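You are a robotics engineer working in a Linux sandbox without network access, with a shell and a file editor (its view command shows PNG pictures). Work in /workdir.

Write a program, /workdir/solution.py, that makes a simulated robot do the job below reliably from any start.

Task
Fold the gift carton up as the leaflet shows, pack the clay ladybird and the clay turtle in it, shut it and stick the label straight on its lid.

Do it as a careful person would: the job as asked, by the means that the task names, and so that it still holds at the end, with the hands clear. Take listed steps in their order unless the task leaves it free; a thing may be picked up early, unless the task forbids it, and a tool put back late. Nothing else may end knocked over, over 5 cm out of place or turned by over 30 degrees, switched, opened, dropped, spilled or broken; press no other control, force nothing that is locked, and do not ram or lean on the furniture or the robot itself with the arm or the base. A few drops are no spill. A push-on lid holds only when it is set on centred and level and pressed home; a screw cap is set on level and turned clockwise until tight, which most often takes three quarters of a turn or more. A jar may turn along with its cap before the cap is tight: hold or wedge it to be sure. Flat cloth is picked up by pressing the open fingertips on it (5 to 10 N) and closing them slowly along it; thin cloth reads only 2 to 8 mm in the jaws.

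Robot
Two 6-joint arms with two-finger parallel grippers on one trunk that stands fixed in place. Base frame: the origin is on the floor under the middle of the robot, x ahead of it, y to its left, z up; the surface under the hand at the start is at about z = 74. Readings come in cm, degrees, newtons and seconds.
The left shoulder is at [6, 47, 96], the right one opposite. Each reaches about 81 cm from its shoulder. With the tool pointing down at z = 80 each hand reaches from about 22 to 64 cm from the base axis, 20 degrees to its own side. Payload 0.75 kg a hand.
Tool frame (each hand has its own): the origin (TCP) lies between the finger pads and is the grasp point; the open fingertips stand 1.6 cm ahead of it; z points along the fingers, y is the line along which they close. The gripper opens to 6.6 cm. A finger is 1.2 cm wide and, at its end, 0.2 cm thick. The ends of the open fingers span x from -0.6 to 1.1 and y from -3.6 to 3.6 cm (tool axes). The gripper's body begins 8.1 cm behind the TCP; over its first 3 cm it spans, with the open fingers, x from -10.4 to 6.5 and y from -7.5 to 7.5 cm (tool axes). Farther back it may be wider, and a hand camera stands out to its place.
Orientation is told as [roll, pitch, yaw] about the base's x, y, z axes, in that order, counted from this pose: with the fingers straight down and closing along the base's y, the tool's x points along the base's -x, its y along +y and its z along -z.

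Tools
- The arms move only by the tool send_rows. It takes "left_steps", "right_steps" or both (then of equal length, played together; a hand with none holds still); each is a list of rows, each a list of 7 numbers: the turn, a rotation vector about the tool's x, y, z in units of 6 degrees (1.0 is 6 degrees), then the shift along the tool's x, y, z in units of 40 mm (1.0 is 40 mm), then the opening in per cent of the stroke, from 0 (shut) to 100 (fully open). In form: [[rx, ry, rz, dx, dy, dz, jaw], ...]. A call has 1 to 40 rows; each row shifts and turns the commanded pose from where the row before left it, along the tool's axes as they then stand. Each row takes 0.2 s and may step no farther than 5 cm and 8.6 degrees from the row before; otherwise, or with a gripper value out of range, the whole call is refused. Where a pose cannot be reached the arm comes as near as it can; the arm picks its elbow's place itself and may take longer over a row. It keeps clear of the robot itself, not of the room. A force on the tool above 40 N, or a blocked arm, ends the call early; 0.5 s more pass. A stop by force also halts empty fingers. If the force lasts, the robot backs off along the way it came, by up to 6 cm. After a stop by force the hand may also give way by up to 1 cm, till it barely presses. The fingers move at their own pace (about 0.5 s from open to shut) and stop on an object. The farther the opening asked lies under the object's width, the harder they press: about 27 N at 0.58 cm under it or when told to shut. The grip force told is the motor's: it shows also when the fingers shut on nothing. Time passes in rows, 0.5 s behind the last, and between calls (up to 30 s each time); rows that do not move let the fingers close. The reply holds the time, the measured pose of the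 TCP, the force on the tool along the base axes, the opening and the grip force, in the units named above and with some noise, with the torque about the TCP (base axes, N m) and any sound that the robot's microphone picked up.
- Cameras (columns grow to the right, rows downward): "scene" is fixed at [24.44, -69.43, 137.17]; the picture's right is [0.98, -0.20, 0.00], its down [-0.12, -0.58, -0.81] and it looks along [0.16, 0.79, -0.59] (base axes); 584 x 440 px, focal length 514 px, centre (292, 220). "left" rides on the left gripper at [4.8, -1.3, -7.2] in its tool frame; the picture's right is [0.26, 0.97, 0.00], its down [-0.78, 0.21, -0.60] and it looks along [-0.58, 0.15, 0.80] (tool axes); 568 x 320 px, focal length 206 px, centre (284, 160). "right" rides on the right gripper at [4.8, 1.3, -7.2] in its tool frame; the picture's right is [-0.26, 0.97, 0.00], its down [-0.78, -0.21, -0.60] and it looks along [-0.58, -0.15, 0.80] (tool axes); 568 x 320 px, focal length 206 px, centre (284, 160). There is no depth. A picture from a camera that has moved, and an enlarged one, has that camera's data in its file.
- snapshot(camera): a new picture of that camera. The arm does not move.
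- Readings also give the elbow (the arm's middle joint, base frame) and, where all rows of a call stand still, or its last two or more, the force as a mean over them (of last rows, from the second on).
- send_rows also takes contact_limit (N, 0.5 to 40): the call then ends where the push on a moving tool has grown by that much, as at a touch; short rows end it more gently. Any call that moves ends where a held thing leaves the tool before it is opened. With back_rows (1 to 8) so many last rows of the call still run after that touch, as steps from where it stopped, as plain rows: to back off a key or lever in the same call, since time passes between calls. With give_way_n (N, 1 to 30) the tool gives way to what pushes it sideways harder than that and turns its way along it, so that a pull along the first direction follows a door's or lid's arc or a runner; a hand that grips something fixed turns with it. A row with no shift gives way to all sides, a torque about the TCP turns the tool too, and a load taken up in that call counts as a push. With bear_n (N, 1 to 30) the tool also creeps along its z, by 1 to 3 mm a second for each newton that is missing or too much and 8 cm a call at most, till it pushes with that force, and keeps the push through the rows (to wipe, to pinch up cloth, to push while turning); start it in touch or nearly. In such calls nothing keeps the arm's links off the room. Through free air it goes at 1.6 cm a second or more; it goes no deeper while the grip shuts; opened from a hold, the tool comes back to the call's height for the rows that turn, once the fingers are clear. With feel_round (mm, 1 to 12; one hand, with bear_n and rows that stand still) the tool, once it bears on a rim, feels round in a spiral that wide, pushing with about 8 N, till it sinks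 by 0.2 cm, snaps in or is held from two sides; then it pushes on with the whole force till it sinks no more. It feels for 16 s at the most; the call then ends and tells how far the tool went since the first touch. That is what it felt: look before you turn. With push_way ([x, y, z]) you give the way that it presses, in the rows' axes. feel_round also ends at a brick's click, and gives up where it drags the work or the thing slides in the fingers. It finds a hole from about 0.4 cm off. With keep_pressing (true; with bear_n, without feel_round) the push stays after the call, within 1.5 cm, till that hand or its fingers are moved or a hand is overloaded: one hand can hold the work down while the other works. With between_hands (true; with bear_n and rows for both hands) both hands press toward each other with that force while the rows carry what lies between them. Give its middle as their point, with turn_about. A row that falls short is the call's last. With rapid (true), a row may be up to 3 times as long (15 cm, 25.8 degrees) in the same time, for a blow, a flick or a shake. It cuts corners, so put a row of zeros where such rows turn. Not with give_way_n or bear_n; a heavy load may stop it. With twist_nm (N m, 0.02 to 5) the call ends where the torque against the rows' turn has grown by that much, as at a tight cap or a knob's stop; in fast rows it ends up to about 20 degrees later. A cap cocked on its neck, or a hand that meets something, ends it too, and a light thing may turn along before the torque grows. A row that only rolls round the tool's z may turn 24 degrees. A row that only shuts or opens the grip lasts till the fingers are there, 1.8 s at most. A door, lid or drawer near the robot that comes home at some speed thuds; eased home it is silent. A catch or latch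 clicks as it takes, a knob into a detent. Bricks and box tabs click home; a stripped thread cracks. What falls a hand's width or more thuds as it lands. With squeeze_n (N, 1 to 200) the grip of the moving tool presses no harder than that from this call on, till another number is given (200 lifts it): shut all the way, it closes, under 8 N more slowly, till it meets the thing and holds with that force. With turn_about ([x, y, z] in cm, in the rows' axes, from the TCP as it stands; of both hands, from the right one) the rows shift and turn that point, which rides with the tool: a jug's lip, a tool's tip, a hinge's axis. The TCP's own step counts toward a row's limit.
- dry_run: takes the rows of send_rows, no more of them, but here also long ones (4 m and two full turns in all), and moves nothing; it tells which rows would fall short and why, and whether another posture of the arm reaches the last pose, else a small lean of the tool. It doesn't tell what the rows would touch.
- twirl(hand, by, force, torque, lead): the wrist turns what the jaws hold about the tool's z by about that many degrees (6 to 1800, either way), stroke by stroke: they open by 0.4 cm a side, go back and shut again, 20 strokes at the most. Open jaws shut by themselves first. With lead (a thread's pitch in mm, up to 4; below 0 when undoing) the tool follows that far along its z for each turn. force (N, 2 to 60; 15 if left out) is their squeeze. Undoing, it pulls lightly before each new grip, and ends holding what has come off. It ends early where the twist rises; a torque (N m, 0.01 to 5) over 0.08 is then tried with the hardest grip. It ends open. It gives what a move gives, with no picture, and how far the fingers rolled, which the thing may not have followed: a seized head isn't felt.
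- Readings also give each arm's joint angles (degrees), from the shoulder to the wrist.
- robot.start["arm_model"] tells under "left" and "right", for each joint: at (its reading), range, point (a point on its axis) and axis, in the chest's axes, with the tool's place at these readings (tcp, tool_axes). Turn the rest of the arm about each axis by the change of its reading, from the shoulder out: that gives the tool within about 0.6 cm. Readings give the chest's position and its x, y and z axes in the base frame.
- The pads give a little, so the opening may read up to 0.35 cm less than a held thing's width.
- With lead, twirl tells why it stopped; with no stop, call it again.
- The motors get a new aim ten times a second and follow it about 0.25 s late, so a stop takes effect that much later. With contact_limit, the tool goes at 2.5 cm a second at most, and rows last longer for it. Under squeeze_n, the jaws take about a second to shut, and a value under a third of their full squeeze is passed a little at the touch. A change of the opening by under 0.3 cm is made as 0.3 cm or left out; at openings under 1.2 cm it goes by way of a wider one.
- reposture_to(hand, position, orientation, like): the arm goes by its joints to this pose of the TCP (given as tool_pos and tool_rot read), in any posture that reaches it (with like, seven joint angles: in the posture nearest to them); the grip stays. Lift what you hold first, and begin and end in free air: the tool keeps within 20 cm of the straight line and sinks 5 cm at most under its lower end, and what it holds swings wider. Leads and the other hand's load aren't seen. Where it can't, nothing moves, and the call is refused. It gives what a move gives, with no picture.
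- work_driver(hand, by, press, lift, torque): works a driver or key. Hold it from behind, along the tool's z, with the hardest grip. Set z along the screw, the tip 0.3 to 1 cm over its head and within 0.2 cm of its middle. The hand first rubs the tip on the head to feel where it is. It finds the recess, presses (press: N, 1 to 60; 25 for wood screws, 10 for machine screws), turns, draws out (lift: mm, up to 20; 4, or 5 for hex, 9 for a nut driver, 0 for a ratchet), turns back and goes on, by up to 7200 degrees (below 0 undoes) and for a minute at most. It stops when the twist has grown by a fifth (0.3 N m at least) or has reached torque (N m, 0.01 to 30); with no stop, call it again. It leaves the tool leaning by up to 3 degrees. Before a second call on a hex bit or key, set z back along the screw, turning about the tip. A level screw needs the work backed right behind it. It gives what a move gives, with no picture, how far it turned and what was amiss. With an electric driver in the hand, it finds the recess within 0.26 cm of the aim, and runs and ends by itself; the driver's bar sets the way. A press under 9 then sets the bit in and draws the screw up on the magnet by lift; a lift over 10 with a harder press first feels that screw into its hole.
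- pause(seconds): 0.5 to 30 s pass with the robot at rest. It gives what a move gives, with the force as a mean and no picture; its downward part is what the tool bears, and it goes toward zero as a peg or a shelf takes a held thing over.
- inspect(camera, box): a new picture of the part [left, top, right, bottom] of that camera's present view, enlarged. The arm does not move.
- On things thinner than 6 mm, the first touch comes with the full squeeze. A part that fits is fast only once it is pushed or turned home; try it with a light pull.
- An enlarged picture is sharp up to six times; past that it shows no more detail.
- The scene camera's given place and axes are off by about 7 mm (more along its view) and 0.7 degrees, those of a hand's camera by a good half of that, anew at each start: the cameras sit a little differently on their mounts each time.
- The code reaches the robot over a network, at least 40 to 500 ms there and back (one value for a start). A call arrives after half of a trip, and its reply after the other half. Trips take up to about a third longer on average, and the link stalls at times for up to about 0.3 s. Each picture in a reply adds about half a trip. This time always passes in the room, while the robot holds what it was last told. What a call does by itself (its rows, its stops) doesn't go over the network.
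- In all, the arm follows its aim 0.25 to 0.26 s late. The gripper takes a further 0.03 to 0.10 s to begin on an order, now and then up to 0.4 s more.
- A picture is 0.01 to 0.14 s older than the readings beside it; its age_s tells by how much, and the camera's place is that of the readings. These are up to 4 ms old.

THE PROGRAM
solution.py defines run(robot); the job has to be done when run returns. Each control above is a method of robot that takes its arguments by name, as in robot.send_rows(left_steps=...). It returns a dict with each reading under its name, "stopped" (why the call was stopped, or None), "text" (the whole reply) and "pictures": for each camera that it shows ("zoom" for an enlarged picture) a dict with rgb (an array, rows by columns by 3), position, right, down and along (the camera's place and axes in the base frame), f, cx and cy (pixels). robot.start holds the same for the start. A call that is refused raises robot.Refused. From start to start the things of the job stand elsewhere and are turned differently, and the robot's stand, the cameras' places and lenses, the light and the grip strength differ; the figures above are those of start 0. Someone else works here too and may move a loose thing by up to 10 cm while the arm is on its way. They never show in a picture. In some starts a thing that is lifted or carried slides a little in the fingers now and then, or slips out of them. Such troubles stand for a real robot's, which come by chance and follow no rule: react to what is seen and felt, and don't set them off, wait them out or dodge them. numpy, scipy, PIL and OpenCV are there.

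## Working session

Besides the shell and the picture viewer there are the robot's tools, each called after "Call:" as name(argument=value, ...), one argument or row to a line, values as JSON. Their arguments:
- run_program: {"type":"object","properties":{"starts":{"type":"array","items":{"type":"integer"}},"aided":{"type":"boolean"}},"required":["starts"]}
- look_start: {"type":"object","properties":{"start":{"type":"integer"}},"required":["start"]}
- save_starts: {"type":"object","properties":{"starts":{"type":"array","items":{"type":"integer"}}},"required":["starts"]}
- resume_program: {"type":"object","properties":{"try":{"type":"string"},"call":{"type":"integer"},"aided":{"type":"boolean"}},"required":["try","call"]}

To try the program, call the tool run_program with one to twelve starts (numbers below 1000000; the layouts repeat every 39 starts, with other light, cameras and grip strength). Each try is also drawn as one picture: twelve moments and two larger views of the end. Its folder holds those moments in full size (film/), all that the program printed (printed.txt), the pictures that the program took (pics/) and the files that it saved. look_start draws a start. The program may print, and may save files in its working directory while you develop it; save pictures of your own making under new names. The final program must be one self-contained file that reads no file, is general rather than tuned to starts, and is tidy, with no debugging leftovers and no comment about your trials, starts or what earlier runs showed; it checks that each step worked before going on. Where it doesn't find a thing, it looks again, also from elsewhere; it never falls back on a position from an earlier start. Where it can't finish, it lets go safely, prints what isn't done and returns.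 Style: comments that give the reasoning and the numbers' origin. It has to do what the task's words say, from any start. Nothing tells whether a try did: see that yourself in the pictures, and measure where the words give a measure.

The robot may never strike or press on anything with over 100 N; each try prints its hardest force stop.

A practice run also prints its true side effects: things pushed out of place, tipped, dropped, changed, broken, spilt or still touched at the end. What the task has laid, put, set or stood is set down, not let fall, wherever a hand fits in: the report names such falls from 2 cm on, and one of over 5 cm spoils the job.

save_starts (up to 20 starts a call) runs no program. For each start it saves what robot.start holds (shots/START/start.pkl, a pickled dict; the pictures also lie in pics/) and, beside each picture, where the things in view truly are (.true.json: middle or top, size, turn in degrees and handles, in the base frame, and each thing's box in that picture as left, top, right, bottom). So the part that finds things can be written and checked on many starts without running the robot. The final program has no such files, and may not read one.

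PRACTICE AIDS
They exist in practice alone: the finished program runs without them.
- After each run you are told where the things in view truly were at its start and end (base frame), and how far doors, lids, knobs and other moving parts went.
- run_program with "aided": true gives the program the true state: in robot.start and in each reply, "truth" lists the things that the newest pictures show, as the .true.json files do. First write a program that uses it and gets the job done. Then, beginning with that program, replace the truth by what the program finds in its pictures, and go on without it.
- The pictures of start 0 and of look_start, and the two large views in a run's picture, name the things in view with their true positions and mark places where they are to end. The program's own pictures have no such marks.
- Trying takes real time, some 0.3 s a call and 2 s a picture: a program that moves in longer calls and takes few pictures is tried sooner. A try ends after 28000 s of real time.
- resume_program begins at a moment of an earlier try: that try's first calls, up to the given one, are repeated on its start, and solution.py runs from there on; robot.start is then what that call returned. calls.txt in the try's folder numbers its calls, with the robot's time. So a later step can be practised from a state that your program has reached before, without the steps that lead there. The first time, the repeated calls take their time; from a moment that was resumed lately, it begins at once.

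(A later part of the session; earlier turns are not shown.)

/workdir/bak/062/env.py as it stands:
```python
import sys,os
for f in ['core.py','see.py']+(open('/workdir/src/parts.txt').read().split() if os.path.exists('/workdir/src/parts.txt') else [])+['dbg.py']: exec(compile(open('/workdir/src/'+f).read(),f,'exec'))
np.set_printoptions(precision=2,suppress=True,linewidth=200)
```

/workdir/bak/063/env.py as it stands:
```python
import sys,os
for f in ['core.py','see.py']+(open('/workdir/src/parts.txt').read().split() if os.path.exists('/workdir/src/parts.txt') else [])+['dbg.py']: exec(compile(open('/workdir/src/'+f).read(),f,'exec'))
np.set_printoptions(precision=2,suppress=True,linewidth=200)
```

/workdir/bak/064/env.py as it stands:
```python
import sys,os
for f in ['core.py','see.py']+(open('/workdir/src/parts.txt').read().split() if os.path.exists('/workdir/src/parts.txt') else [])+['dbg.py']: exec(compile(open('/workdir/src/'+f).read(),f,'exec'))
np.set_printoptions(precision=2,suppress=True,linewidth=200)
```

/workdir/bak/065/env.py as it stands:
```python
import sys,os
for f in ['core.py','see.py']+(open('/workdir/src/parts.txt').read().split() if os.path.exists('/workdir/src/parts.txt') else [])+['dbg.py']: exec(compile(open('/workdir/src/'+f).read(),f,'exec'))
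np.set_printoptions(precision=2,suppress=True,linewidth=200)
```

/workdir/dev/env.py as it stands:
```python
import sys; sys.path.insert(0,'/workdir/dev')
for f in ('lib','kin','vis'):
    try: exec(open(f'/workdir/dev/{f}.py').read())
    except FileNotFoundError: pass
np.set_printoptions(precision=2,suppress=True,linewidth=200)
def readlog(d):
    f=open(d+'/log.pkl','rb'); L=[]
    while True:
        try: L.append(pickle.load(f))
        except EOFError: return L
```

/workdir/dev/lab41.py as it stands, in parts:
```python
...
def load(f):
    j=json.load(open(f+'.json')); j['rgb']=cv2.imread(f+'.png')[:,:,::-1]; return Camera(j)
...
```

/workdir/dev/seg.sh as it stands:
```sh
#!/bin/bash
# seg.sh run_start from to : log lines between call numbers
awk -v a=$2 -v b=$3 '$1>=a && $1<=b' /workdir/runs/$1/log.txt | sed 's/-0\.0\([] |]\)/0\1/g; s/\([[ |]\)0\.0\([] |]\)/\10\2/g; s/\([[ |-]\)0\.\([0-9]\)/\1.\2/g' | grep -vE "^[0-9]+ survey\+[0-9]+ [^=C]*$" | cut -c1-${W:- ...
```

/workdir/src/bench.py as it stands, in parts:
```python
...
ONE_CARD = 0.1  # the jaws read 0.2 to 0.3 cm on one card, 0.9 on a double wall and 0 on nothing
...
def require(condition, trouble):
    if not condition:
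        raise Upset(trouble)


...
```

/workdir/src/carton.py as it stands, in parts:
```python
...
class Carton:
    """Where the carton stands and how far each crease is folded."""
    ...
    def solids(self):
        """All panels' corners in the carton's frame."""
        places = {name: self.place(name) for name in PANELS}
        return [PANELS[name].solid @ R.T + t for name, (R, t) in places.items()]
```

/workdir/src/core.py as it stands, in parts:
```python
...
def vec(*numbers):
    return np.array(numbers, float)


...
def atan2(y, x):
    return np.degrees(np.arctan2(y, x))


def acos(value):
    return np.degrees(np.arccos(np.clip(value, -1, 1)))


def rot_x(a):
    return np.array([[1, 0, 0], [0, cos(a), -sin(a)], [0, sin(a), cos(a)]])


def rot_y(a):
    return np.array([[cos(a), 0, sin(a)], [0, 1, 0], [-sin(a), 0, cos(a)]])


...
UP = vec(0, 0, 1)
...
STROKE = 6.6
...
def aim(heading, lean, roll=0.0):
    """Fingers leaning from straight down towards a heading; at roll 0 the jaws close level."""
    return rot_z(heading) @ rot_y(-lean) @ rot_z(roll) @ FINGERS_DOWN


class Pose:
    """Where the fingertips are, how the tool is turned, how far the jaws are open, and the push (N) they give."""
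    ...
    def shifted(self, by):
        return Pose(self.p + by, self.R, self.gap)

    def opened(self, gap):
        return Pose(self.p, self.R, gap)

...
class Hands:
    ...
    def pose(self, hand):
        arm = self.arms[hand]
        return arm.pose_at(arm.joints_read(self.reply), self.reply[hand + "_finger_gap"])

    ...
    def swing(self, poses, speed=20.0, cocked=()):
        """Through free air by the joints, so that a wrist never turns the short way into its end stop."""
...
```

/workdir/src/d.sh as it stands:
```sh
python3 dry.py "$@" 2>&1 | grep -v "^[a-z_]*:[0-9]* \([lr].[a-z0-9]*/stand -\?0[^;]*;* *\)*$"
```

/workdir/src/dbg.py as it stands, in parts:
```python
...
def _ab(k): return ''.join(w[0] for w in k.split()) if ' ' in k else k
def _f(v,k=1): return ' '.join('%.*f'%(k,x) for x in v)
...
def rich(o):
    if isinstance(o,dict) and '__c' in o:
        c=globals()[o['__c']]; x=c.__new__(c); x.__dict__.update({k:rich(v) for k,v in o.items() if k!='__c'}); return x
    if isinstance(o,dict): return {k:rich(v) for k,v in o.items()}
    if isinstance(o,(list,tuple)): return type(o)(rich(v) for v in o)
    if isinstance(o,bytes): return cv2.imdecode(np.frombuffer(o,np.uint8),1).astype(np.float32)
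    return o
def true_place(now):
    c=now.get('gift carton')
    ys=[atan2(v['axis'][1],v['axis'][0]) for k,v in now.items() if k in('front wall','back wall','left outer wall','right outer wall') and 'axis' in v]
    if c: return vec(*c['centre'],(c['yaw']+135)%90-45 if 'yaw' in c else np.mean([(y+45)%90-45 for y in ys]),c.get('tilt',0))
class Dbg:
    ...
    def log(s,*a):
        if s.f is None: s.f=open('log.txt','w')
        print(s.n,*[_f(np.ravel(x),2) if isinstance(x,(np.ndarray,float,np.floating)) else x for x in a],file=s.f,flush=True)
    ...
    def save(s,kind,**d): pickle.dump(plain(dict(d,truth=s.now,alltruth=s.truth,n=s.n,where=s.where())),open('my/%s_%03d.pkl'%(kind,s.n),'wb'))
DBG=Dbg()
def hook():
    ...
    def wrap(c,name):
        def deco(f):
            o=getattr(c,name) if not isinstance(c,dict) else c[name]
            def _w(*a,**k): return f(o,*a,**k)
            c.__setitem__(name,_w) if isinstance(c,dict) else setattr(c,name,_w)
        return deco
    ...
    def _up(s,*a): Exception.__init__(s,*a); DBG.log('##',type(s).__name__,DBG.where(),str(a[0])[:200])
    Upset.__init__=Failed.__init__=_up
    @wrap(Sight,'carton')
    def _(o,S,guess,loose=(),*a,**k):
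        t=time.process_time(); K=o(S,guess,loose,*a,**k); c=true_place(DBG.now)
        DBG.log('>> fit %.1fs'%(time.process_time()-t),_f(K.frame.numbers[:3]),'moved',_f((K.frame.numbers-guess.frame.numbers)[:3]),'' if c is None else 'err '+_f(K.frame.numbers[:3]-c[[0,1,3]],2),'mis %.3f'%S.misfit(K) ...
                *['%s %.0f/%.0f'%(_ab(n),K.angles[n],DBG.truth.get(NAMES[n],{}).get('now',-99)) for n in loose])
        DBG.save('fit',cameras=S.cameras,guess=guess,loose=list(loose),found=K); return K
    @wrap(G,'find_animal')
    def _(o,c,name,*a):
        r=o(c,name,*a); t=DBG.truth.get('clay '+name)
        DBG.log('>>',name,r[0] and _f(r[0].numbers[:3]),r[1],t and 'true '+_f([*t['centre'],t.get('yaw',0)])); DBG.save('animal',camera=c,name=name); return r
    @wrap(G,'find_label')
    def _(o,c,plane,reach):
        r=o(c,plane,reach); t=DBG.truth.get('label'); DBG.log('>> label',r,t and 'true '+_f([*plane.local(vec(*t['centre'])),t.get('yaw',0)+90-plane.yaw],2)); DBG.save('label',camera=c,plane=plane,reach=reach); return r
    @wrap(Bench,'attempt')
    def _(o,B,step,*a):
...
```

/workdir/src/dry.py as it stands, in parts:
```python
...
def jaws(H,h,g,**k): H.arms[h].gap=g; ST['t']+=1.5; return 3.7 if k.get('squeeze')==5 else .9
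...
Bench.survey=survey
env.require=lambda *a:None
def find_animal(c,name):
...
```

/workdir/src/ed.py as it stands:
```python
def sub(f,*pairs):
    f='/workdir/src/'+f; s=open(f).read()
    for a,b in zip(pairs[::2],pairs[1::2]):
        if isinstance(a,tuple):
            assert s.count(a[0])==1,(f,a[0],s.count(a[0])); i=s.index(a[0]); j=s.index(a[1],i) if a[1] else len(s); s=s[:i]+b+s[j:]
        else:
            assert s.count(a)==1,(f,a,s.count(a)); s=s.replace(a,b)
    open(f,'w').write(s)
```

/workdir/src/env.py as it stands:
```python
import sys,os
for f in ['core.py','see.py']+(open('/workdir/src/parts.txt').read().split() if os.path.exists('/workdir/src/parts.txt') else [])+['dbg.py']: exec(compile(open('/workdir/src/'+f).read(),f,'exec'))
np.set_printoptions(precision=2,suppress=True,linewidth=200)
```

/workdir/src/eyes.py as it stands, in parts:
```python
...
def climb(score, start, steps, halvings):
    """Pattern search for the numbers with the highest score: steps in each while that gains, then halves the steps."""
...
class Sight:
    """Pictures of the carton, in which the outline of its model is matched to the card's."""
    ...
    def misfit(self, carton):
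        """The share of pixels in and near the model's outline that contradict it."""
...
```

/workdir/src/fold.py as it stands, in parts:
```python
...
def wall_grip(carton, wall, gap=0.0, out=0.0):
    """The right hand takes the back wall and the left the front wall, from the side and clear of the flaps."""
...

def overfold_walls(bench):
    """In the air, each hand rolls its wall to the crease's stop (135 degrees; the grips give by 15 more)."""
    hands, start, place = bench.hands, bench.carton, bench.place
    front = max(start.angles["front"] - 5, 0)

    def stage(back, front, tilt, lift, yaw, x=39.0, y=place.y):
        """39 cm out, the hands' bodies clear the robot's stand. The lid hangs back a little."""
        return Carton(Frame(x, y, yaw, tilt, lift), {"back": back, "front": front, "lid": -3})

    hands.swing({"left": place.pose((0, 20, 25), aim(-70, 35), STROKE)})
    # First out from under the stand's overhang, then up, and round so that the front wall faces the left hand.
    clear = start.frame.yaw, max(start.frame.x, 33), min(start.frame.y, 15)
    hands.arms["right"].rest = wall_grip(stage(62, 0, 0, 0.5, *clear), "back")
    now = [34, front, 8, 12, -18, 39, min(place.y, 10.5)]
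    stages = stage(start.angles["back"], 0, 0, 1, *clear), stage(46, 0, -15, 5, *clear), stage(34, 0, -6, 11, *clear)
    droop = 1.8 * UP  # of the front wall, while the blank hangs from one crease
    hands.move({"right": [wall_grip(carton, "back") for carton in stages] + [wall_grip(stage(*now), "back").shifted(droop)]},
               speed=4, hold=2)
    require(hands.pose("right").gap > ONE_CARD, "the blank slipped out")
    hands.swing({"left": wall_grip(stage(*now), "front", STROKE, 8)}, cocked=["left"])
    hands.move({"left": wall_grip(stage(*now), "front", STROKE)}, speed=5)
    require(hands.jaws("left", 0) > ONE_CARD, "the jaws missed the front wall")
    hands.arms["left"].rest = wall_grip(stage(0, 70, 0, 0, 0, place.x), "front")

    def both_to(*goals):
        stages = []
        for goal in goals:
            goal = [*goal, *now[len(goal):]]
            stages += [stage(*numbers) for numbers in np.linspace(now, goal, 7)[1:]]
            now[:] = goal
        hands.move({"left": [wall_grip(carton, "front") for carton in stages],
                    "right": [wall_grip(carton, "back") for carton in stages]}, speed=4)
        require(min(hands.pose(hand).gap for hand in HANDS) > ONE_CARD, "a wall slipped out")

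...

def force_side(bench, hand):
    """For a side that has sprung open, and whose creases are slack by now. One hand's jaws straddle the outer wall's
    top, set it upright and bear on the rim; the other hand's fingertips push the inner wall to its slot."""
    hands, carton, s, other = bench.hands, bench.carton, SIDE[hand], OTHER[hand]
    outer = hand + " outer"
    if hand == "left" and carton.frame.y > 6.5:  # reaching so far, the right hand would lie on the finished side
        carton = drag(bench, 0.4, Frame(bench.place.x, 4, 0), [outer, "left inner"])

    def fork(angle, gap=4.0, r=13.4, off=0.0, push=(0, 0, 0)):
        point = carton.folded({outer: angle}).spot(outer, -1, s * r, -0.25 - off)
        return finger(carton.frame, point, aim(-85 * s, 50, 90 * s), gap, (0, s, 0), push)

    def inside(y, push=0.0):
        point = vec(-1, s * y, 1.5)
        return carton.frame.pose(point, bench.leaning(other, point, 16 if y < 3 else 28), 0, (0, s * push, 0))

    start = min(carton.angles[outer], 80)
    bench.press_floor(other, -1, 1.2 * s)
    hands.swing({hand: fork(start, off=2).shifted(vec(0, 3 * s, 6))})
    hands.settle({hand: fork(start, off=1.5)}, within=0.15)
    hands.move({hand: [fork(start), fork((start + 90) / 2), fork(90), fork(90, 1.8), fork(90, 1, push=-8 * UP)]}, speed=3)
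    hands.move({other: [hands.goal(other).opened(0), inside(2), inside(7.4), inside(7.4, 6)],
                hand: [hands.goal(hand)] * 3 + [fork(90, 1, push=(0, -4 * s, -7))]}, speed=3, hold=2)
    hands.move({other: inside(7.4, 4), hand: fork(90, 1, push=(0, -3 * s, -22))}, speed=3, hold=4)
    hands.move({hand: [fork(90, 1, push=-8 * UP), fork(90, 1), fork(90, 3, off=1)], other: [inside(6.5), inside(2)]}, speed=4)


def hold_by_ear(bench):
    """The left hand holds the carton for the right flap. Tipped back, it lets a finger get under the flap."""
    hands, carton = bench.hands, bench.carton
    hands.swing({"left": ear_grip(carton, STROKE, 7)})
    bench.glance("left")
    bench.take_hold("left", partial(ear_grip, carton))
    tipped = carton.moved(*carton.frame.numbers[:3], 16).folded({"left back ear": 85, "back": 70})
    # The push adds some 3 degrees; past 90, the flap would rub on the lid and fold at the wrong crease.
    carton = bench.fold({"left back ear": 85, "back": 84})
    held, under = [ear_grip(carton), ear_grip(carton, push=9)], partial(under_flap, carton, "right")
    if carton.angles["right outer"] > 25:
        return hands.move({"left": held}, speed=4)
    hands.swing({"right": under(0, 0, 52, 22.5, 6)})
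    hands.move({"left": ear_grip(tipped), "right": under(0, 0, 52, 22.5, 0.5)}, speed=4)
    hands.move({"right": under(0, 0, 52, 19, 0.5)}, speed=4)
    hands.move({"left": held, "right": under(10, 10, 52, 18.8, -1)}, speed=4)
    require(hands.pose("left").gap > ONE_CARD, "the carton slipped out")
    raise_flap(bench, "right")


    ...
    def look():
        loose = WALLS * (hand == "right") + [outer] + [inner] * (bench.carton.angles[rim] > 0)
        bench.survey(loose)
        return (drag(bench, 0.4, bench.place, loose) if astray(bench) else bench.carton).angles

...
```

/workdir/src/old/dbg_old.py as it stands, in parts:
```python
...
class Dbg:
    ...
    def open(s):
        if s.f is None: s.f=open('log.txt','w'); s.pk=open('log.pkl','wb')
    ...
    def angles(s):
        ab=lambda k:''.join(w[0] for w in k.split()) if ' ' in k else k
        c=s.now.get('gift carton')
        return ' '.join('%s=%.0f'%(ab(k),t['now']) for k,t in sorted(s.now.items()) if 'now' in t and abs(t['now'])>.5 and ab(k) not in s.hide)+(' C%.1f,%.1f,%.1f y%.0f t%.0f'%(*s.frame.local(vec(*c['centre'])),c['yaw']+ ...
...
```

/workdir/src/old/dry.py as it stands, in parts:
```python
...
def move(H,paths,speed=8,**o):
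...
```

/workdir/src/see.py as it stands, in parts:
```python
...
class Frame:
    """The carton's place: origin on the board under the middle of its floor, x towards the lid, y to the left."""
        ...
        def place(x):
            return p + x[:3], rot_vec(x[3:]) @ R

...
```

```bash
cd /workdir/src; cat > /tmp/e4.py <<'EOF'
from ed import sub
sub('fold.py',
('def force_side(bench, hand):','def hold_by_ear'),'',
'''def overfold_walls(bench):''','''def slipped(grip, slip):
    """The grip after it has slid along the tool's x and z and turned about its y."""
    return Pose(grip.p + grip.R @ vec(slip[0], 0, slip[1]), grip.R @ rot_y(slip[2]), grip.gap)


def see_hanging(bench, front):
    """How the lifted blank has slipped in the right hand, and the angle at which its floor hangs from that wall."""
    sight, hand = Sight([bench.hands.look("left")]), bench.hands.pose("right")

    def model(x):
        carton = Carton(Frame(0, 0, 0), {"back": x[3], "front": front, "lid": -3})
        grip, frame = slipped(wall_grip(carton, "back"), x), carton.frame
        frame.R = hand.R @ grip.R.T
        frame.origin = hand.p + frame.R @ (frame.origin - grip.p)
        return carton

    def score(x):
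        carton = model(x)
        return sight.score(carton.frame, carton.solids())

    best = climb(score, max(((0, 0, 0, back) for back in range(20, 81, 10)), key=score), (0.6, 0.6, 3, 4), 3)
    require(sight.misfit(model(best)) < 0.2, "the blank does not hang in the hand as it should")
    return best[:3], best[3]


def overfold_walls(bench):''',
'''    hands.swing({"left": place.pose((0, 20, 25), aim(-70, 35), STROKE)})
''','''    aloft = Frame(39, min(place.y, 10.5), 0)
    hands.swing({"left": aloft.pose((-1, 15, 29), aim(-90, 2), STROKE)})
''',
'''    now = [34, front, 8, 12, -18, 39, min(place.y, 10.5)]
''','''    now = [34, front, 8, 12, -18, aloft.x, aloft.y]
''',
'''    require(hands.pose("right").gap > ONE_CARD, "the blank slipped out")
''','''    require(hands.pose("right").gap > ONE_CARD, "the blank slipped out")
    slip, hanging = see_hanging(bench, front)
    now[0] = max(now[0], hanging + 3)
    hands.move({"right": slipped(wall_grip(stage(*now), "back"), slip).shifted(droop)}, speed=4)
''',
'''"right": [wall_grip(carton, "back") for carton in stages]}, speed=4)''','''"right": [slipped(wall_grip(carton, "back"), slip) for carton in stages]}, speed=4)''')
sub('dbg.py',"    @wrap(G,'find_animal')",'''    @wrap(G,'see_hanging')
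    def _(o,B,front):
        om=Sight.misfit
        def mf(S,K):
            m=om(S,K); c=true_place(DBG.now); F=K.frame
            DBG.log('>> hang',_f([*F.origin,atan2(F.R[1,0],F.R[0,0]),acos(F.R[2,2])]),'true',c is not None and _f(c),'back %.0f/%.0f mis %.3f'%(K.angles['back'],DBG.truth.get('back wall',{}).get('now',-99),m))
            DBG.save('hang',cameras=S.cameras,found=K,guess=K,loose=[],hand=B.hands.pose('right')); return m
        Sight.misfit=mf
        try: r=o(B,front)
        finally: Sight.misfit=om
        DBG.log('>> slip',_f(r[0])); return r
    @wrap(G,'find_animal')''')
sub('dry.py',"env.require=lambda","env.see_hanging=lambda *a:(np.zeros(3),30)\nenv.require=lambda")
EOF
PYTHONPATH=.:$PYTHONPATH python3 /tmp/e4.py; T='overfold|both_to' ./d.sh 4 3 0 38 15; cat > /tmp/x.py <<'EOF'
_S=int(re.search(r'start(\d+)',os.getcwd())[1]) if 'start' in os.getcwd() else 0
_ow=overfold_walls
def overfold_walls(bench):
    sl={12:(.3,-.4,6),16:(-.5,.4,-6)}.get(_S)
    if sl:
        g=wall_grip(bench.carton,'back'); bench.hands.move({'right':[g.opened(.8),slipped(g,sl).opened(.8)]},speed=2); bench.hands.jaws('right',0); DBG.log('## FAULT',sl)
    _ow(bench)
DBG.stop='fold_ears left'
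EOF
./build.sh "$(cat /tmp/x.py)"; cat ../dev/ov.py
```

```text
t 897.7000000000003
# ov.py out fit.pkl... : overlay of found (green) model on the pictures
import sys; sys.path.insert(0,'/workdir/src')
from env import *
ims=[]
for f in sys.argv[2:]:
    d=rich(pickle.load(open(f,'rb'))); K=d['found']; row=[]
    for c in d['cameras']:
        S=2; im=cv2.resize(np.clip(c.rgb,0,255).astype(np.uint8)[:,:,::-1],None,fx=S,fy=S,interpolation=cv2.INTER_CUBIC).copy()
        for n,P in PANELS.items():
            R,t=K.place(n); px=(c.project(K.frame.point(P.corners@R.T+t))+.5)*S-.5
            cv2.polylines(im,[np.round(px*16).astype(np.int32)],True,(0,255,0),1,cv2.LINE_AA,4)
        row.append(im[:560,220:920])
    ims.append(np.hstack(row+[np.zeros_like(row[0])]*(2-len(row))))
cv2.imwrite(sys.argv[1],np.vstack(ims))
```

Call:
run_program(
  starts=[2,4,12,16],
  aided=true,
)

```text
start 2: the program ran to its end; ended at 244 s after 107 calls; force stops 0; side effects: none; picture: runs/071_start2/film.png
truly, at the start (base frame, cm): gift carton middle [33.2, -2.0, 74.7], turned -90.0 degrees; clay ladybird middle [47.2, 24.2, 75.5], turned 162.0 degrees; gift carton inside top [33.6, -2.0, 74.9], turned -90.0 degrees; clay turtle middle [36.4, 30.0, 75.5], turned 124.0 degrees; label middle [43.5, -34.1, 82.1], turned -90.0 degrees; gift carton left inner wall middle [33.3, 15.7, 74.7], turned to -0.0 degrees (shut 90.0, open 0.0); gift carton left wall top middle [33.3, 12.5, 74.7], turned to -0.0 degrees (shut 90.0, open 0.0); gift carton right front ear middle [25.4, -12.1, 74.7], turned to -0.0 degrees (shut 90.0, open 0.0); gift carton front wall middle [25.4, -2.0, 74.7], turned to 0.0 degrees (shut 90.0, open 0.0); gift carton left outer wall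 middle [33.2, 9.3, 74.7], turned to 0.0 degrees (shut 90.0, open 0.0); gift carton right outer wall middle [33.1, -13.3, 74.7], turned to 0.0 degrees (shut 90.0, open 0.0); gift carton left front ear middle [25.5, 8.1, 74.7], turned to -0.0 degrees (shut 90.0, open 0.0); gift carton right wall top middle [33.1, -16.6, 74.7], turned to -0.0 degrees (shut 90.0, open 0.0); gift carton left back ear middle [40.9, 8.0, 74.7], turned to 0.0 degrees (shut 90.0, open 0.0); gift carton right inner wall middle [33.1, -19.8, 74.7], turned to -0.0 degrees (shut 90.0, open 0.0); gift carton right back ear middle [40.8, -12.2, 74.7], turned to 0.0 degrees (shut 90.0, open 0.0)
truly, at the end (base frame, cm): gift carton middle [35.4, -0.3, 74.7], turned -91.0 degrees; clay ladybird middle [50.6, 27.3, 75.5], turned 162.0 degrees; gift carton inside top [35.8, -0.3, 74.9], turned -91.0 degrees; clay turtle middle [40.7, 35.8, 75.5], turned 123.0 degrees; label middle [43.5, -34.1, 82.1], turned -90.0 degrees; gift carton left lid wing middle [43.3, 8.9, 85.0], turned to -1.5 degrees (shut 90.0, open 0.0); gift carton right lid wing middle [42.8, -9.8, 85.0], turned to 0.1 degrees (shut 90.0, open 0.0); gift carton tuck flap middle [45.0, -0.5, 92.1], turned to -0.0 degrees (shut 90.0, open 0.0); gift carton left front ear middle [30.4, 10.0, 77.5], turned to -1.2 degrees (shut 90.0, open 0.0); gift carton right back ear middle [40.6, -10.5, 77.5], turned to 2.9 degrees (shut 90.0, open 0.0); gift carton right front ear middle [29.8, -10.2, 77.5], turned to -1.2 degrees (shut 90.0, open 0.0); gift carton left back ear middle [41.3, 9.7, 77.5], turned to -1.3 degrees (shut 90.0, open 0.0); gift carton right inner wall middle [35.0, -18.0, 74.9], turned to -0.0 degrees (shut 90.0, open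 0.0); gift carton left inner wall middle [35.9, 17.5, 74.8], turned to -0.0 degrees (shut 90.0, open 0.0); gift carton right wall top middle [35.1, -14.8, 74.8], turned to 0.1 degrees (shut 90.0, open 0.0); gift carton left wall top middle [35.8, 14.3, 74.8], turned to -0.0 degrees (shut 90.0, open 0.0)
truly, parts that move: gift carton left inner wall turns from 90 (shut) to 0 (open) degrees: -0 at the start, -0 to -0 on the way, -0 at the end; gift carton left wall top turns from 90 (shut) to 0 (open) degrees: -0 at the start, -0 to -0 on the way, -0 at the end; gift carton right front ear turns from 90 (shut) to 0 (open) degrees: -0 at the start, -1.2 to 0.1 on the way, -1.2 at the end; gift carton front wall turns from 90 (shut) to 0 (open) degrees: 0 at the start, 0 to 138.2 on the way, 81.9 at the end; gift carton left outer wall turns from 90 (shut) to 0 (open) degrees: 0 at the start, -1.1 to 0.1 on the way, 0.1 at the end; gift carton right outer wall turns from 90 (shut) to 0 (open) degrees: 0 at the start, -5.3 to 2 on the way, 0.8 at the end; gift carton left front ear turns from 90 (shut) to 0 (open) degrees: -0 at the start, -4.7 to -0 on the way, -1.2 at the end; gift carton right wall top turns from 90 (shut) to 0 (open) degrees: -0 at the start, -0 to 0.1 on the way, 0.1 at the end
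Stopped: debug stop. Not done: fold in the left ears, fold in the right ears, fold the right side wall, fold the left side wall, pack the ladybird, pack the turtle, bend the tuck flap and the left wing, bend the right wing, shut the lid, stick the label on, see that the label is straight.

start 4: the program ran to its end; ended at 236 s after 88 calls; force stops 0; side effects: none; picture: runs/071_start4/film.png
truly, at the start (base frame, cm): gift carton middle [33.6, 15.4, 74.7], turned -91.0 degrees; clay ladybird middle [46.3, 38.0, 75.5], turned 106.0 degrees; gift carton inside top [34.0, 15.3, 74.9], turned -91.0 degrees; clay turtle middle [39.0, 53.6, 75.5], turned -89.0 degrees; label middle [43.8, -16.8, 82.1], turned -91.0 degrees; gift carton right wall top middle [33.4, 0.8, 74.7], turned to -0.0 degrees (shut 90.0, open 0.0); gift carton right outer wall middle [33.5, 4.1, 74.7], turned to 0.0 degrees (shut 90.0, open 0.0); gift carton right inner wall middle [33.4, -2.4, 74.7], turned to -0.0 degrees (shut 90.0, open 0.0); gift carton right back ear middle [41.2, 5.1, 74.7], turned to 0.0 degrees (shut 90.0, open 0.0); gift carton right front ear middle [25.8, 5.3, 74.7], turned to -0.0 degrees (shut 90.0, open 0.0); gift carton right lid wing middle [49.0, 5.8, 74.7], turned to 0.0 degrees (shut 90.0, open 0.0); gift carton back wall middle [41.5, 15.3, 74.7], turned to -0.0 degrees (shut 90.0, open 0.0); blue craft board middle [41.1, 15.3, 74.3], turned -91.0 degrees; gift carton front wall middle [25.8, 15.4, 74.7], turned to 0.0 degrees (shut 90.0, open 0.0); gift carton lid middle [49.1, 15.2, 74.7], turned to -0.0 degrees (shut 90.0, open 0.0); label feeder middle [48.4, -16.8, 78.3], turned -91.0 degrees
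truly, at the end (base frame, cm): gift carton middle [35.2, 14.5, 74.7], turned -91.0 degrees; clay ladybird middle [50.4, 42.5, 75.5], turned 106.0 degrees; gift carton inside top [35.6, 14.5, 74.9], turned -91.0 degrees; clay turtle middle [39.0, 53.6, 75.5], turned -89.0 degrees; label middle [43.7, -17.1, 82.1], turned -89.0 degrees; gift carton left lid wing middle [43.0, 23.7, 85.0], turned to -1.4 degrees (shut 90.0, open 0.0); gift carton right lid wing middle [42.8, 5.1, 85.0], turned to -1.4 degrees (shut 90.0, open 0.0); gift carton tuck flap middle [44.8, 14.4, 92.1], turned to -0.0 degrees (shut 90.0, open 0.0); gift carton left front ear middle [30.0, 24.7, 77.5], turned to -1.2 degrees (shut 90.0, open 0.0); gift carton left back ear middle [41.0, 24.5, 77.4], turned to -0.6 degrees (shut 90.0, open 0.0); gift carton right back ear middle [40.4, 4.3, 77.5], turned to 7.8 degrees (shut 90.0, open 0.0); gift carton right front ear middle [29.8, 4.4, 77.5], turned to -1.2 degrees (shut 90.0, open 0.0); gift carton left inner wall middle [35.4, 32.3, 74.8], turned to -0.0 degrees (shut 90.0, open 0.0); gift carton right inner wall middle [35.0, -3.3, 74.9], turned to 0.2 degrees (shut 90.0, open 0.0); gift carton left wall top middle [35.4, 29.1, 74.8], turned to -0.1 degrees (shut 90.0, open 0.0); gift carton lid middle [42.9, 14.4, 85.0], turned to 0.2 degrees (shut 90.0, open 0.0)
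truly, parts that move: gift carton right wall top turns from 90 (shut) to 0 (open) degrees: -0 at the start, -0 to 0.4 on the way, 0.4 at the end; gift carton right outer wall turns from 90 (shut) to 0 (open) degrees: 0 at the start, -6.6 to 1.1 on the way, 0.9 at the end; gift carton right inner wall turns from 90 (shut) to 0 (open) degrees: -0 at the start, -0 to 0.2 on the way, 0.2 at the end; gift carton right back ear turns from 90 (shut) to 0 (open) degrees: 0 at the start, 0 to 39.1 on the way, 7.8 at the end; gift carton right front ear turns from 90 (shut) to 0 (open) degrees: -0 at the start, -1.2 to 0.2 on the way, -1.2 at the end; gift carton right lid wing turns from 90 (shut) to 0 (open) degrees: 0 at the start, -1.4 to 0 on the way, -1.4 at the end; gift carton back wall turns from 90 (shut) to 0 (open) degrees: -0 at the start, -0 to 134.9 on the way, 74.7 at the end; gift carton front wall turns from 90 (shut) to 0 (open) degrees: 0 at the start, 0 to 138.5 on the way, 82.1 at the end
Stopped: debug stop. Not done: fold in the left ears, fold in the right ears, fold the right side wall, fold the left side wall, pack the ladybird, pack the turtle, bend the tuck flap and the left wing, bend the right wing, shut the lid, stick the label on, see that the label is straight.

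start 12: the program ran to its end; ended at 226 s after 94 calls; force stops 0; side effects: none; picture: runs/071_start12/film.png
truly, at the start (base frame, cm): gift carton middle [28.4, 8.7, 74.7], turned -90.0 degrees; clay ladybird middle [38.4, 26.8, 75.5], turned -87.0 degrees; gift carton inside top [28.8, 8.7, 74.9], turned -90.0 degrees; clay turtle middle [47.8, 38.8, 75.5], turned 72.0 degrees; label middle [39.1, -23.2, 82.1], turned -90.0 degrees; gift carton right back ear middle [36.2, -1.4, 74.7], turned to 0.0 degrees (shut 90.0, open 0.0); gift carton right wall top middle [28.5, -5.9, 74.7], turned to -0.0 degrees (shut 90.0, open 0.0); gift carton right inner wall middle [28.5, -9.1, 74.7], turned to -0.0 degrees (shut 90.0, open 0.0); gift carton right outer wall middle [28.5, -2.6, 74.7], turned to 0.0 degrees (shut 90.0, open 0.0); gift carton left inner wall middle [28.4, 26.5, 74.7], turned to -0.0 degrees (shut 90.0, open 0.0); gift carton left wall top middle [28.4, 23.3, 74.7], turned to -0.0 degrees (shut 90.0, open 0.0); gift carton left back ear middle [36.1, 18.9, 74.7], turned to 0.0 degrees (shut 90.0, open 0.0); gift carton right lid wing middle [44.0, -0.6, 74.7], turned to 0.0 degrees (shut 90.0, open 0.0); gift carton left outer wall middle [28.4, 20.0, 74.7], turned to 0.0 degrees (shut 90.0, open 0.0); gift carton left lid wing middle [44.0, 18.1, 74.7], turned to 0.0 degrees (shut 90.0, open 0.0); label feeder middle [43.6, -23.2, 78.3], turned -90.0 degrees
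truly, at the end (base frame, cm): gift carton middle [35.9, 10.4, 74.7], turned -90.0 degrees; clay ladybird middle [55.3, 32.0, 75.5], turned -87.0 degrees; gift carton inside top [36.3, 10.4, 74.9], turned -90.0 degrees; clay turtle middle [47.8, 38.8, 75.5], turned 72.0 degrees; label middle [39.1, -23.2, 82.1], turned -90.0 degrees; gift carton right lid wing middle [43.1, 1.0, 85.1], turned to 1.0 degrees (shut 90.0, open 0.0); gift carton left lid wing middle [43.3, 19.7, 85.1], turned to -1.4 degrees (shut 90.0, open 0.0); gift carton tuck flap middle [44.9, 10.3, 92.2], turned to -0.0 degrees (shut 90.0, open 0.0); gift carton right back ear middle [41.1, 0.2, 77.5], turned to 5.3 degrees (shut 90.0, open 0.0); gift carton right front ear middle [30.4, 0.3, 77.5], turned to -1.3 degrees (shut 90.0, open 0.0); gift carton right inner wall middle [35.7, -7.4, 74.9], turned to 0.2 degrees (shut 90.0, open 0.0); gift carton left front ear middle [30.6, 20.6, 77.5], turned to -1.3 degrees (shut 90.0, open 0.0); gift carton left back ear middle [41.5, 20.5, 77.5], turned to -1.4 degrees (shut 90.0, open 0.0); gift carton right wall top middle [35.8, -4.2, 74.8], turned to 0.4 degrees (shut 90.0, open 0.0); gift carton lid middle [43.2, 10.3, 85.1], turned to -0.5 degrees (shut 90.0, open 0.0); gift carton left inner wall middle [36.0, 28.2, 74.8], turned to 0.3 degrees (shut 90.0, open 0.0)
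truly, parts that move: gift carton right back ear turns from 90 (shut) to 0 (open) degrees: 0 at the start, -1.2 to 31.7 on the way, 5.3 at the end; gift carton right wall top turns from 90 (shut) to 0 (open) degrees: -0 at the start, -0 to 0.4 on the way, 0.4 at the end; gift carton right inner wall turns from 90 (shut) to 0 (open) degrees: -0 at the start, -0 to 0.2 on the way, 0.2 at the end; gift carton right outer wall turns from 90 (shut) to 0 (open) degrees: 0 at the start, -5.2 to 1.9 on the way, 0.8 at the end; gift carton left inner wall turns from 90 (shut) to 0 (open) degrees: -0 at the start, -0 to 0.3 on the way, 0.3 at the end; gift carton left wall top turns from 90 (shut) to 0 (open) degrees: -0 at the start, -0 to 0.4 on the way, 0.4 at the end; gift carton left back ear turns from 90 (shut) to 0 (open) degrees: 0 at the start, -1.4 to 0 on the way, -1.4 at the end; gift carton right lid wing turns from 90 (shut) to 0 (open) degrees: 0 at the start, -1.4 to 3.5 on the way, 1 at the end
Stopped: debug stop. Not done: fold in the left ears, fold in the right ears, fold the right side wall, fold the left side wall, pack the ladybird, pack the turtle, bend the tuck flap and the left wing, bend the right wing, shut the lid, stick the label on, see that the label is straight.

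start 16: the program ran to its end; ended at 197 s after 75 calls; force stops 0; side effects: none; picture: runs/071_start16/film.png
truly, at the start (base frame, cm): gift carton middle [33.7, 10.8, 74.7], turned -90.0 degrees; clay ladybird middle [44.2, 37.4, 75.5], turned 9.0 degrees; gift carton inside top [34.1, 10.8, 74.9], turned -90.0 degrees; clay turtle middle [31.7, 45.9, 75.5], turned -103.0 degrees; label middle [44.3, -21.2, 82.1], turned -90.0 degrees; gift carton right outer wall middle [33.7, -0.5, 74.7], turned to 0.0 degrees (shut 90.0, open 0.0); gift carton right wall top middle [33.8, -3.8, 74.7], turned to -0.0 degrees (shut 90.0, open 0.0); gift carton right back ear middle [41.4, 0.6, 74.7], turned to 0.0 degrees (shut 90.0, open 0.0); gift carton right inner wall middle [33.8, -7.0, 74.7], turned to -0.0 degrees (shut 90.0, open 0.0); gift carton right front ear middle [26.0, 0.6, 74.7], turned to -0.0 degrees (shut 90.0, open 0.0); gift carton back wall middle [41.6, 10.8, 74.7], turned to -0.0 degrees (shut 90.0, open 0.0); blue craft board middle [41.2, 10.8, 74.3], turned -90.0 degrees; gift carton front wall middle [25.9, 10.7, 74.7], turned to 0.0 degrees (shut 90.0, open 0.0); gift carton right lid wing middle [49.3, 1.4, 74.7], turned to 0.0 degrees (shut 90.0, open 0.0); gift carton lid middle [49.3, 10.8, 74.7], turned to -0.0 degrees (shut 90.0, open 0.0); gift carton left back ear middle [41.4, 20.9, 74.7], turned to 0.0 degrees (shut 90.0, open 0.0)
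truly, at the end (base frame, cm): gift carton middle [35.3, 12.7, 74.7], turned -91.0 degrees; clay ladybird middle [44.2, 37.4, 75.5], turned 9.0 degrees; gift carton inside top [35.7, 12.7, 74.9], turned -91.0 degrees; clay turtle middle [31.7, 45.9, 75.5], turned -103.0 degrees; label middle [44.3, -21.2, 82.1], turned -90.0 degrees; gift carton left lid wing middle [42.9, 22.0, 85.1], turned to -1.4 degrees (shut 90.0, open 0.0); gift carton right lid wing middle [42.5, 3.3, 85.1], turned to 1.3 degrees (shut 90.0, open 0.0); gift carton tuck flap middle [44.5, 12.6, 92.2], turned to 0.0 degrees (shut 90.0, open 0.0); gift carton left front ear middle [30.1, 22.9, 77.5], turned to 1.0 degrees (shut 90.0, open 0.0); gift carton left back ear middle [41.0, 22.8, 77.5], turned to -1.3 degrees (shut 90.0, open 0.0); gift carton right back ear middle [40.7, 2.5, 77.5], turned to 0.9 degrees (shut 90.0, open 0.0); gift carton right front ear middle [29.7, 2.7, 77.5], turned to 0.5 degrees (shut 90.0, open 0.0); gift carton right inner wall middle [35.1, -5.0, 74.9], turned to 0.3 degrees (shut 90.0, open 0.0); gift carton lid middle [42.7, 12.6, 85.1], turned to -1.4 degrees (shut 90.0, open 0.0); gift carton left inner wall middle [35.6, 30.5, 74.8], turned to 0.3 degrees (shut 90.0, open 0.0); gift carton right wall top middle [35.1, -1.8, 74.8], turned to 0.5 degrees (shut 90.0, open 0.0)
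truly, parts that move: gift carton right outer wall turns from 90 (shut) to 0 (open) degrees: 0 at the start, -5.8 to 2.6 on the way, 0.6 at the end; gift carton right wall top turns from 90 (shut) to 0 (open) degrees: -0 at the start, -0 to 0.5 on the way, 0.5 at the end; gift carton right back ear turns from 90 (shut) to 0 (open) degrees: 0 at the start, -5.7 to 32.5 on the way, 0.9 at the end; gift carton right inner wall turns from 90 (shut) to 0 (open) degrees: -0 at the start, -0 to 0.3 on the way, 0.3 at the end; gift carton right front ear turns from 90 (shut) to 0 (open) degrees: -0 at the start, -0 to 1.4 on the way, 0.5 at the end; gift carton back wall turns from 90 (shut) to 0 (open) degrees: -0 at the start, -0 to 138.5 on the way, 77.1 at the end; gift carton front wall turns from 90 (shut) to 0 (open) degrees: 0 at the start, 0 to 132.9 on the way, 78.6 at the end; gift carton right lid wing turns from 90 (shut) to 0 (open) degrees: 0 at the start, -1.1 to 4.7 on the way, 1.3 at the end
Stopped: debug stop. Not done: fold in the left ears, fold in the right ears, fold the right side wall, fold the left side wall, pack the ladybird, pack the turtle, bend the tuck flap and the left wing, bend the right wing, shut the lid, stick the label on, see that the label is straight.
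```

```bash
cd /workdir; for s in 2 4 12 16; do echo == $s; W=160 dev/seg.sh 071_start$s 0 999 | grep -E 'FAULT|hang|slip|overfold_walls\+(17|2)|both_to|Upset|!!' | grep -v 'l\[1[0-9]' | head -12; done; python3 dev/ov.py /tmp/o.png runs/071_start{2,12}/my/hang_*.pkl; python3 -c "
import cv2,numpy as np
im=cv2.imread('/tmp/o.png')[:,:700]; cv2.imwrite('/tmp/o.png',np.hstack([im[:560],im[560:1120]]))"
```

```text
== 2
86 overfold_walls+17 r[12.3 -7.7 15.7|0 -.1 -.4|g0.18] bw=30 C[39.1 -.4 88.4 -19.0 4.0]
87 >> hang 39.3 .2 88.1 -17.7 .8 true 39.1 -.4 88.4 -19.0 4.0 back 27/30 mis .012
87 >> slip -.4 0 .0
88 overfold_walls+22 r[12.0 -7.9 15.6|0 -.1 -.3|g0.18]  C[38.7 -.6 88.4 -19.0 4.0]
91 overfold_walls+23 l[-3.4 17.9 14.7|-.1 -.1 -.1|g6.60] 
92 overfold_walls+24 l[-1.3 10.5 14.2|0 .2 0|g6.60] 
93 overfold_walls+25 l[-1.2 10.4 14.0|0 .1 -.1|g0.25] bw=27 fw=5 C[38.8 -.6 88.2 -20.0 1.0]
94 both_to+6 l[5.0 7.5 14.4|-.2 -.2 .3|g0.25] r[13.5 -6.5 14.3|.1 -.4 -.7|g0.18] bw=44 fw=137 lfe=-2 rbe=6 C[38.9 -1.0 86.1 -7.0 6.0]
97 both_to+6 l[6.9 7.5 18.6|-.6 -.2 -.5|g0.25] r[10.6 -5.6 12.2|.6 -.3 .5|g0.23] bw=137 fw=74 llw=-2 lid=-4 rbe=1 row=-5 C[40.9 -.7 85.7 -3.0 47.0]
99 both_to+6 l[-3.4 7.8 4.7|0 .1 0|g0.23] r[7.9 -5.2 4.8|.1 .1 .3|g0.21] bw=76 fw=83 lid=-1 rbe=3 row=2 C[35.2 -.4 74.9 -1.0 1.0]
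== 4
67 overfold_walls+17 r[12.3 -14.2 15.9|.2 -.2 -.2|g0.23] bw=30 C[39.2 10.3 88.9 -19.0 4.0]
68 >> hang 39.4 10.3 88.5 -17.9 1.9 true 39.2 10.3 88.9 -19.0 4.0 back 28/30 mis .013
68 >> slip -.3 .1 .0
69 overfold_walls+22 r[12.1 -14.2 15.8|.2 -.2 -.2|g0.23]  C[38.9 10.4 88.7 -19.0 4.0]
72 overfold_walls+23 l[-3.9 11.6 15.0|0 .1 .2|g6.59] bw=22 C[38.7 10.3 88.0 -19.0 4.0]
73 overfold_walls+24 l[-1.8 4.0 13.7|-.1 .2 -.5|g6.59] 
74 overfold_walls+25 l[-1.7 3.9 13.6|0 .1 -.5|g0.27] bw=24 fw=8 C[38.6 10.4 88.2 -19.0 2.0]
75 both_to+6 l[4.3 1.1 13.8|-.4 -.2 -.2|g0.29] r[13.4 -12.7 14.2|.2 -.4 -.7|g0.25] bw=44 fw=138 lfe=-2 C[38.8 9.7 85.8 -6.0 6.0]
78 both_to+6 l[6.5 5.0 18.3|-.6 -.3 -.8|g0.25] r[10.6 -7.8 12.5|.8 -.3 .7|g0.30] bw=133 fw=76 llw=-4 rbe=5 row=-6 C[40.9 14.0 85.6 -4.0 46.0]
80 both_to+6 l[-4.1 5.3 4.6|-.3 .1 -.1|g0.25] r[7.7 -7.3 5.2|0 .2 .5|g0.25] bw=76 fw=82 rbe=8 row=1 C[35.1 14.4 74.9 0 1.0]
== 12
71 ## FAULT (0.3, -.4, 6)
73 overfold_walls+17 r[17.5 -7.7 15.8|0 -.3 -.3|g0.23] bw=30 lid=0 C[38.4 9.6 88.2 -15.0 4.0]
74 >> hang 38.3 9.3 88.2 -15.4 4.0 true 38.4 9.6 88.2 -15.0 4.0 back 30/30 mis .017
74 >> slip .3 0 3.0
75 overfold_walls+22 r[17.7 -7.5 16.0|0 -.3 -.3|g0.23]  C[39.1 10.1 88.4 -17.0 3.0]
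76 overfold_walls+23 l[21.4 17.2 34.7|-.1 -.1 -.2|g6.60] 
78 overfold_walls+23 l[1.3 18.1 14.4|-.1 0 -.4|g6.60] bw=24 low=-2 C[39.1 10.1 87.9 -17.0 3.0]
79 overfold_walls+24 l[3.5 10.5 14.4|-.1 0 .2|g6.60] 
80 overfold_walls+25 l[3.6 10.4 14.4|0 .0 .2|g0.26] bw=29 fw=4 C[39.1 10.1 88.5 -17.0 3.0]
86 both_to+6 l[1.7 7.8 5.1|.2 0 .4|g0.26] r[13.3 -5.0 5.2|.2 -.4 .1|g0.23] bw=77 fw=82 rbe=5 row=2 C[35.7 10.2 75.0 1.0 2.0]
== 16
52 ## FAULT (-.5, .4, -6)
54 overfold_walls+17 r[11.8 -9.6 15.9|0 -.1 -.2|g0.18] bw=30 rbe=8 C[40.0 11.0 89.0 -24.0 5.0]
55 >> hang 40.7 10.9 88.8 -22.1 1.5 true 40.0 11.0 89.0 -24.0 5.0 back 26/30 mis .027
55 >> slip -1.1 .3 -4.5
56 overfold_walls+22 r[11.0 -9.8 15.3|.2 -.2 -.3|g0.18]  C[38.5 10.3 88.1 -20.0 4.0]
59 overfold_walls+23 l[-4.3 16.4 14.5|-.2 .4 -.3|g6.60] bw=24 low=-2 C[38.3 10.3 87.5 -20.0 3.0]
60 overfold_walls+24 l[-2.1 8.2 14.2|-.1 -.2 .1|g6.60] 
61 overfold_walls+25 l[-2.0 8.1 14.2|-.1 -.2 0|g0.22] bw=31 fw=3 C[38.3 10.3 88.0 -20.0 5.0]
62 both_to+6 l[3.9 5.2 14.6|-.6 -.6 .5|g0.24] r[12.4 -8.2 13.8|.1 -.2 -.7|g0.20] bw=50 fw=132 lbe=-2 rbe=6 C[38.4 9.8 86.1 -6.0 12.0]
65 both_to+6 l[6.0 7.1 18.9|-.7 -.6 -.1|g0.22] r[9.9 -5.2 12.3|.4 .2 1.4|g0.24] bw=137 fw=73 llw=-3 lid=-3 rbe=0 row=-4 C[40.6 12.3 86.0 -2.0 49.0]
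67 both_to+6 l[-4.2 7.4 4.9|-.2 -.3 .2|g0.22] r[7.1 -5.2 4.3|-.1 .2 .4|g0.18] bw=78 fw=82 lid=-1 row=3 C[35.1 12.5 75.1 0 3.0]
```

View /tmp/o.png

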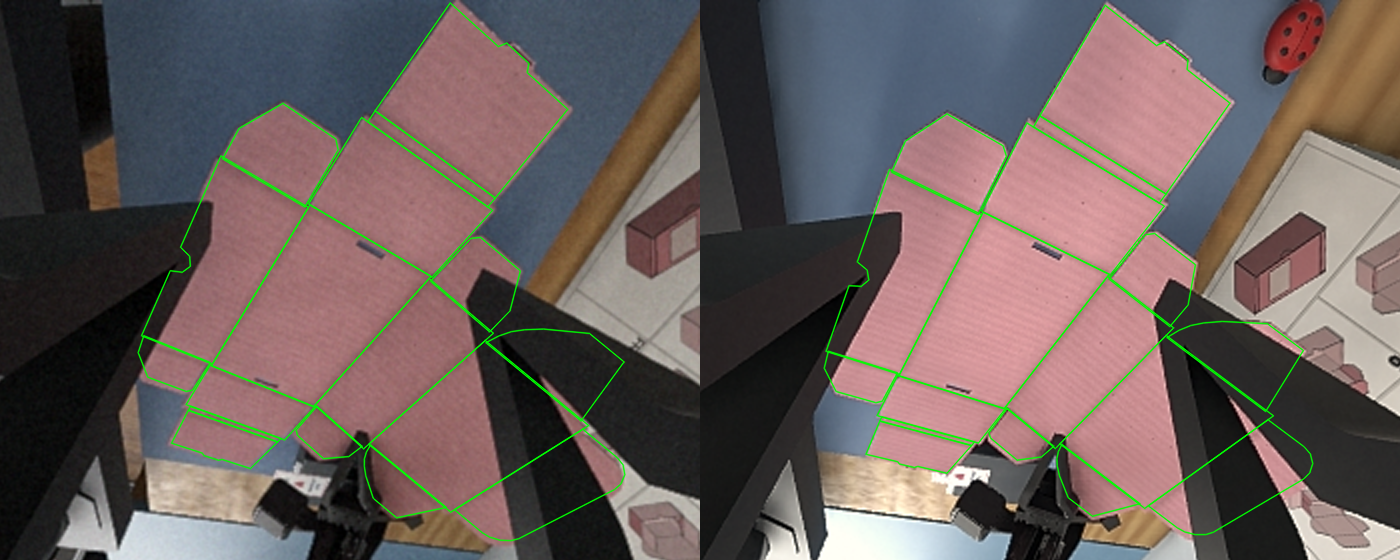

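```bash
cd /workdir; cat > dev/hang.py <<'EOF'
import sys,glob,time; sys.path.insert(0,'/workdir/src')
from env import *
for f in sorted(glob.glob('/workdir/runs/%s/my/hang_*.pkl'%sys.argv[1])):
    d=rich(pickle.load(open(f,'rb'))); S=Sight(d['cameras']); hand=d['hand']; c=true_place(d['truth'])
    R=f.split('/')[3]; err=[l for l in open('/workdir/runs/%s/log.txt'%R) if '>> fit' in l][0].split('err')[1].split()[:3]; err=np.array(err,float)
    print(R,'calib err',err,{_ab(k):v['now'] for k,v in d['truth'].items() if 'now' in v and abs(v['now'])>.7})
    for name,steps in (('4',(.6,.6,3,4)),('+roll',(.6,.6,3,4,3)),('+roll+z',(.6,.6,3,4,3,.5)),('+roll+z+pitch',(.6,.6,3,4,3,.5,3))):
        def model(x):
            x=np.r_[x,np.zeros(7-len(x))]
            K=Carton(Frame(0,0,0),{"back":x[3],"front":0,"lid":-1})
            g,F=slipped(wall_grip(K,'back'),x),K.frame
            F.R=hand.R@g.R.T@rot_x(x[4])@rot_y(x[6]); F.origin=hand.p+F.R@(F.origin-g.p)+x[5]*UP; return K
        def score(x): K=model(x); return S.score(K.frame,K.solids())
        t=time.time(); x0=np.zeros(len(steps)); x0[3]=30; x=climb(score,x0,steps,3); x=climb(score,x,np.array(steps)/4,2); K=model(x); F=K.frame
        print('   %-14s'%name,_f(x),'| err',_f([*(F.origin[:2]-c[:2]-err[:2]),F.origin[2]+.15-c[2],atan2(F.R[1,0],F.R[0,0])-c[3]-err[2]]),'mis %.3f %.1fs'%(S.misfit(K),time.time()-t))
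EOF
sed -i 's/^from env import \*$/from env import *\nfrom env import _f,_ab/' dev/hang.py; python3 dev/hang.py '071*'; grep '>> label' runs/063_start4/log.txt | head -3
```

```text
071_start12 calib err [ 0.03 -0.09 -0.31] {'rbe': 7.9, 'rlw': 1.0, 'bw': 29.7, 'row': 0.8, 'rfe': 1.4, 'lfe': 1.4}
   4              0.3 0.0 3.0 28.5 | err -0.1 -0.2 0.0 -0.1 mis 0.015 0.1s
   +roll          0.3 0.0 3.0 28.8 -0.4 | err -0.1 -0.3 0.0 -0.1 mis 0.015 0.1s
   +roll+z        0.3 0.0 3.0 27.5 -0.2 0.2 | err -0.1 -0.3 0.1 -0.0 mis 0.014 0.1s
   +roll+z+pitch  0.3 0.0 3.0 27.5 -0.2 0.2 0.0 | err -0.1 -0.3 0.1 -0.0 mis 0.014 0.2s
071_start16 calib err [0.31 0.21 0.09] {'rbe': 7.8, 'rlw': 0.8, 'bw': 30.0, 'lid': 0.8, 'row': 0.9, 'lfe': 1.0, 'rfe': 1.4}
   4              -0.6 0.1 -5.6 26.5 | err 0.1 -0.2 -0.1 0.9 mis 0.012 0.2s
   +roll          -0.6 0.2 -5.2 27.2 0.9 | err 0.0 -0.2 0.0 1.2 mis 0.014 0.2s
   +roll+z        -0.7 0.2 -4.9 27.0 0.8 0.1 | err 0.1 -0.3 0.1 1.6 mis 0.017 0.2s
   +roll+z+pitch  -1.0 0.2 -4.1 30.2 1.1 0.0 -3.6 | err 0.4 -0.3 -0.1 2.2 mis 0.022 0.2s
071_start2 calib err [0.24 0.7  0.58] {'rbe': 7.0, 'bw': 30.4}
   4              -0.4 -0.1 -0.4 27.0 | err -0.1 -0.1 -0.2 0.4 mis 0.010 0.1s
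   +roll          -0.4 -0.1 -0.4 27.0 0.0 | err -0.1 -0.1 -0.2 0.4 mis 0.010 0.1s
   +roll+z        -0.4 -0.0 -0.4 28.0 0.0 -0.1 | err -0.0 -0.1 -0.1 0.4 mis 0.010 0.1s
   +roll+z+pitch  -0.4 -0.0 -0.4 27.2 0.0 -0.1 0.4 | err -0.1 -0.1 -0.1 0.4 mis 0.009 0.1s
071_start4 calib err [0.15 0.09 0.78] {'rbe': 8.0, 'rlw': -1.4, 'bw': 29.7}
   4              -0.2 0.1 0.0 27.5 | err 0.0 -0.2 -0.3 0.3 mis 0.011 0.1s
   +roll          -0.3 0.1 0.0 27.0 -0.2 | err 0.0 -0.1 -0.3 0.3 mis 0.011 0.1s
   +roll+z        -0.1 0.0 -0.2 27.0 -0.2 0.3 | err -0.0 -0.0 -0.0 0.1 mis 0.008 0.1s
   +roll+z+pitch  -0.1 0.0 -0.2 27.8 -0.2 0.4 -0.6 | err -0.1 -0.1 -0.1 0.1 mis 0.008 0.2s
344 >> label None true 1.70 8.00 0.00 1.00
346 >> label None true 1.70 8.00 0.00 1.00
348 >> label 1.93 8.17 1.00 true 1.70 8.00 0.00 1.00
```

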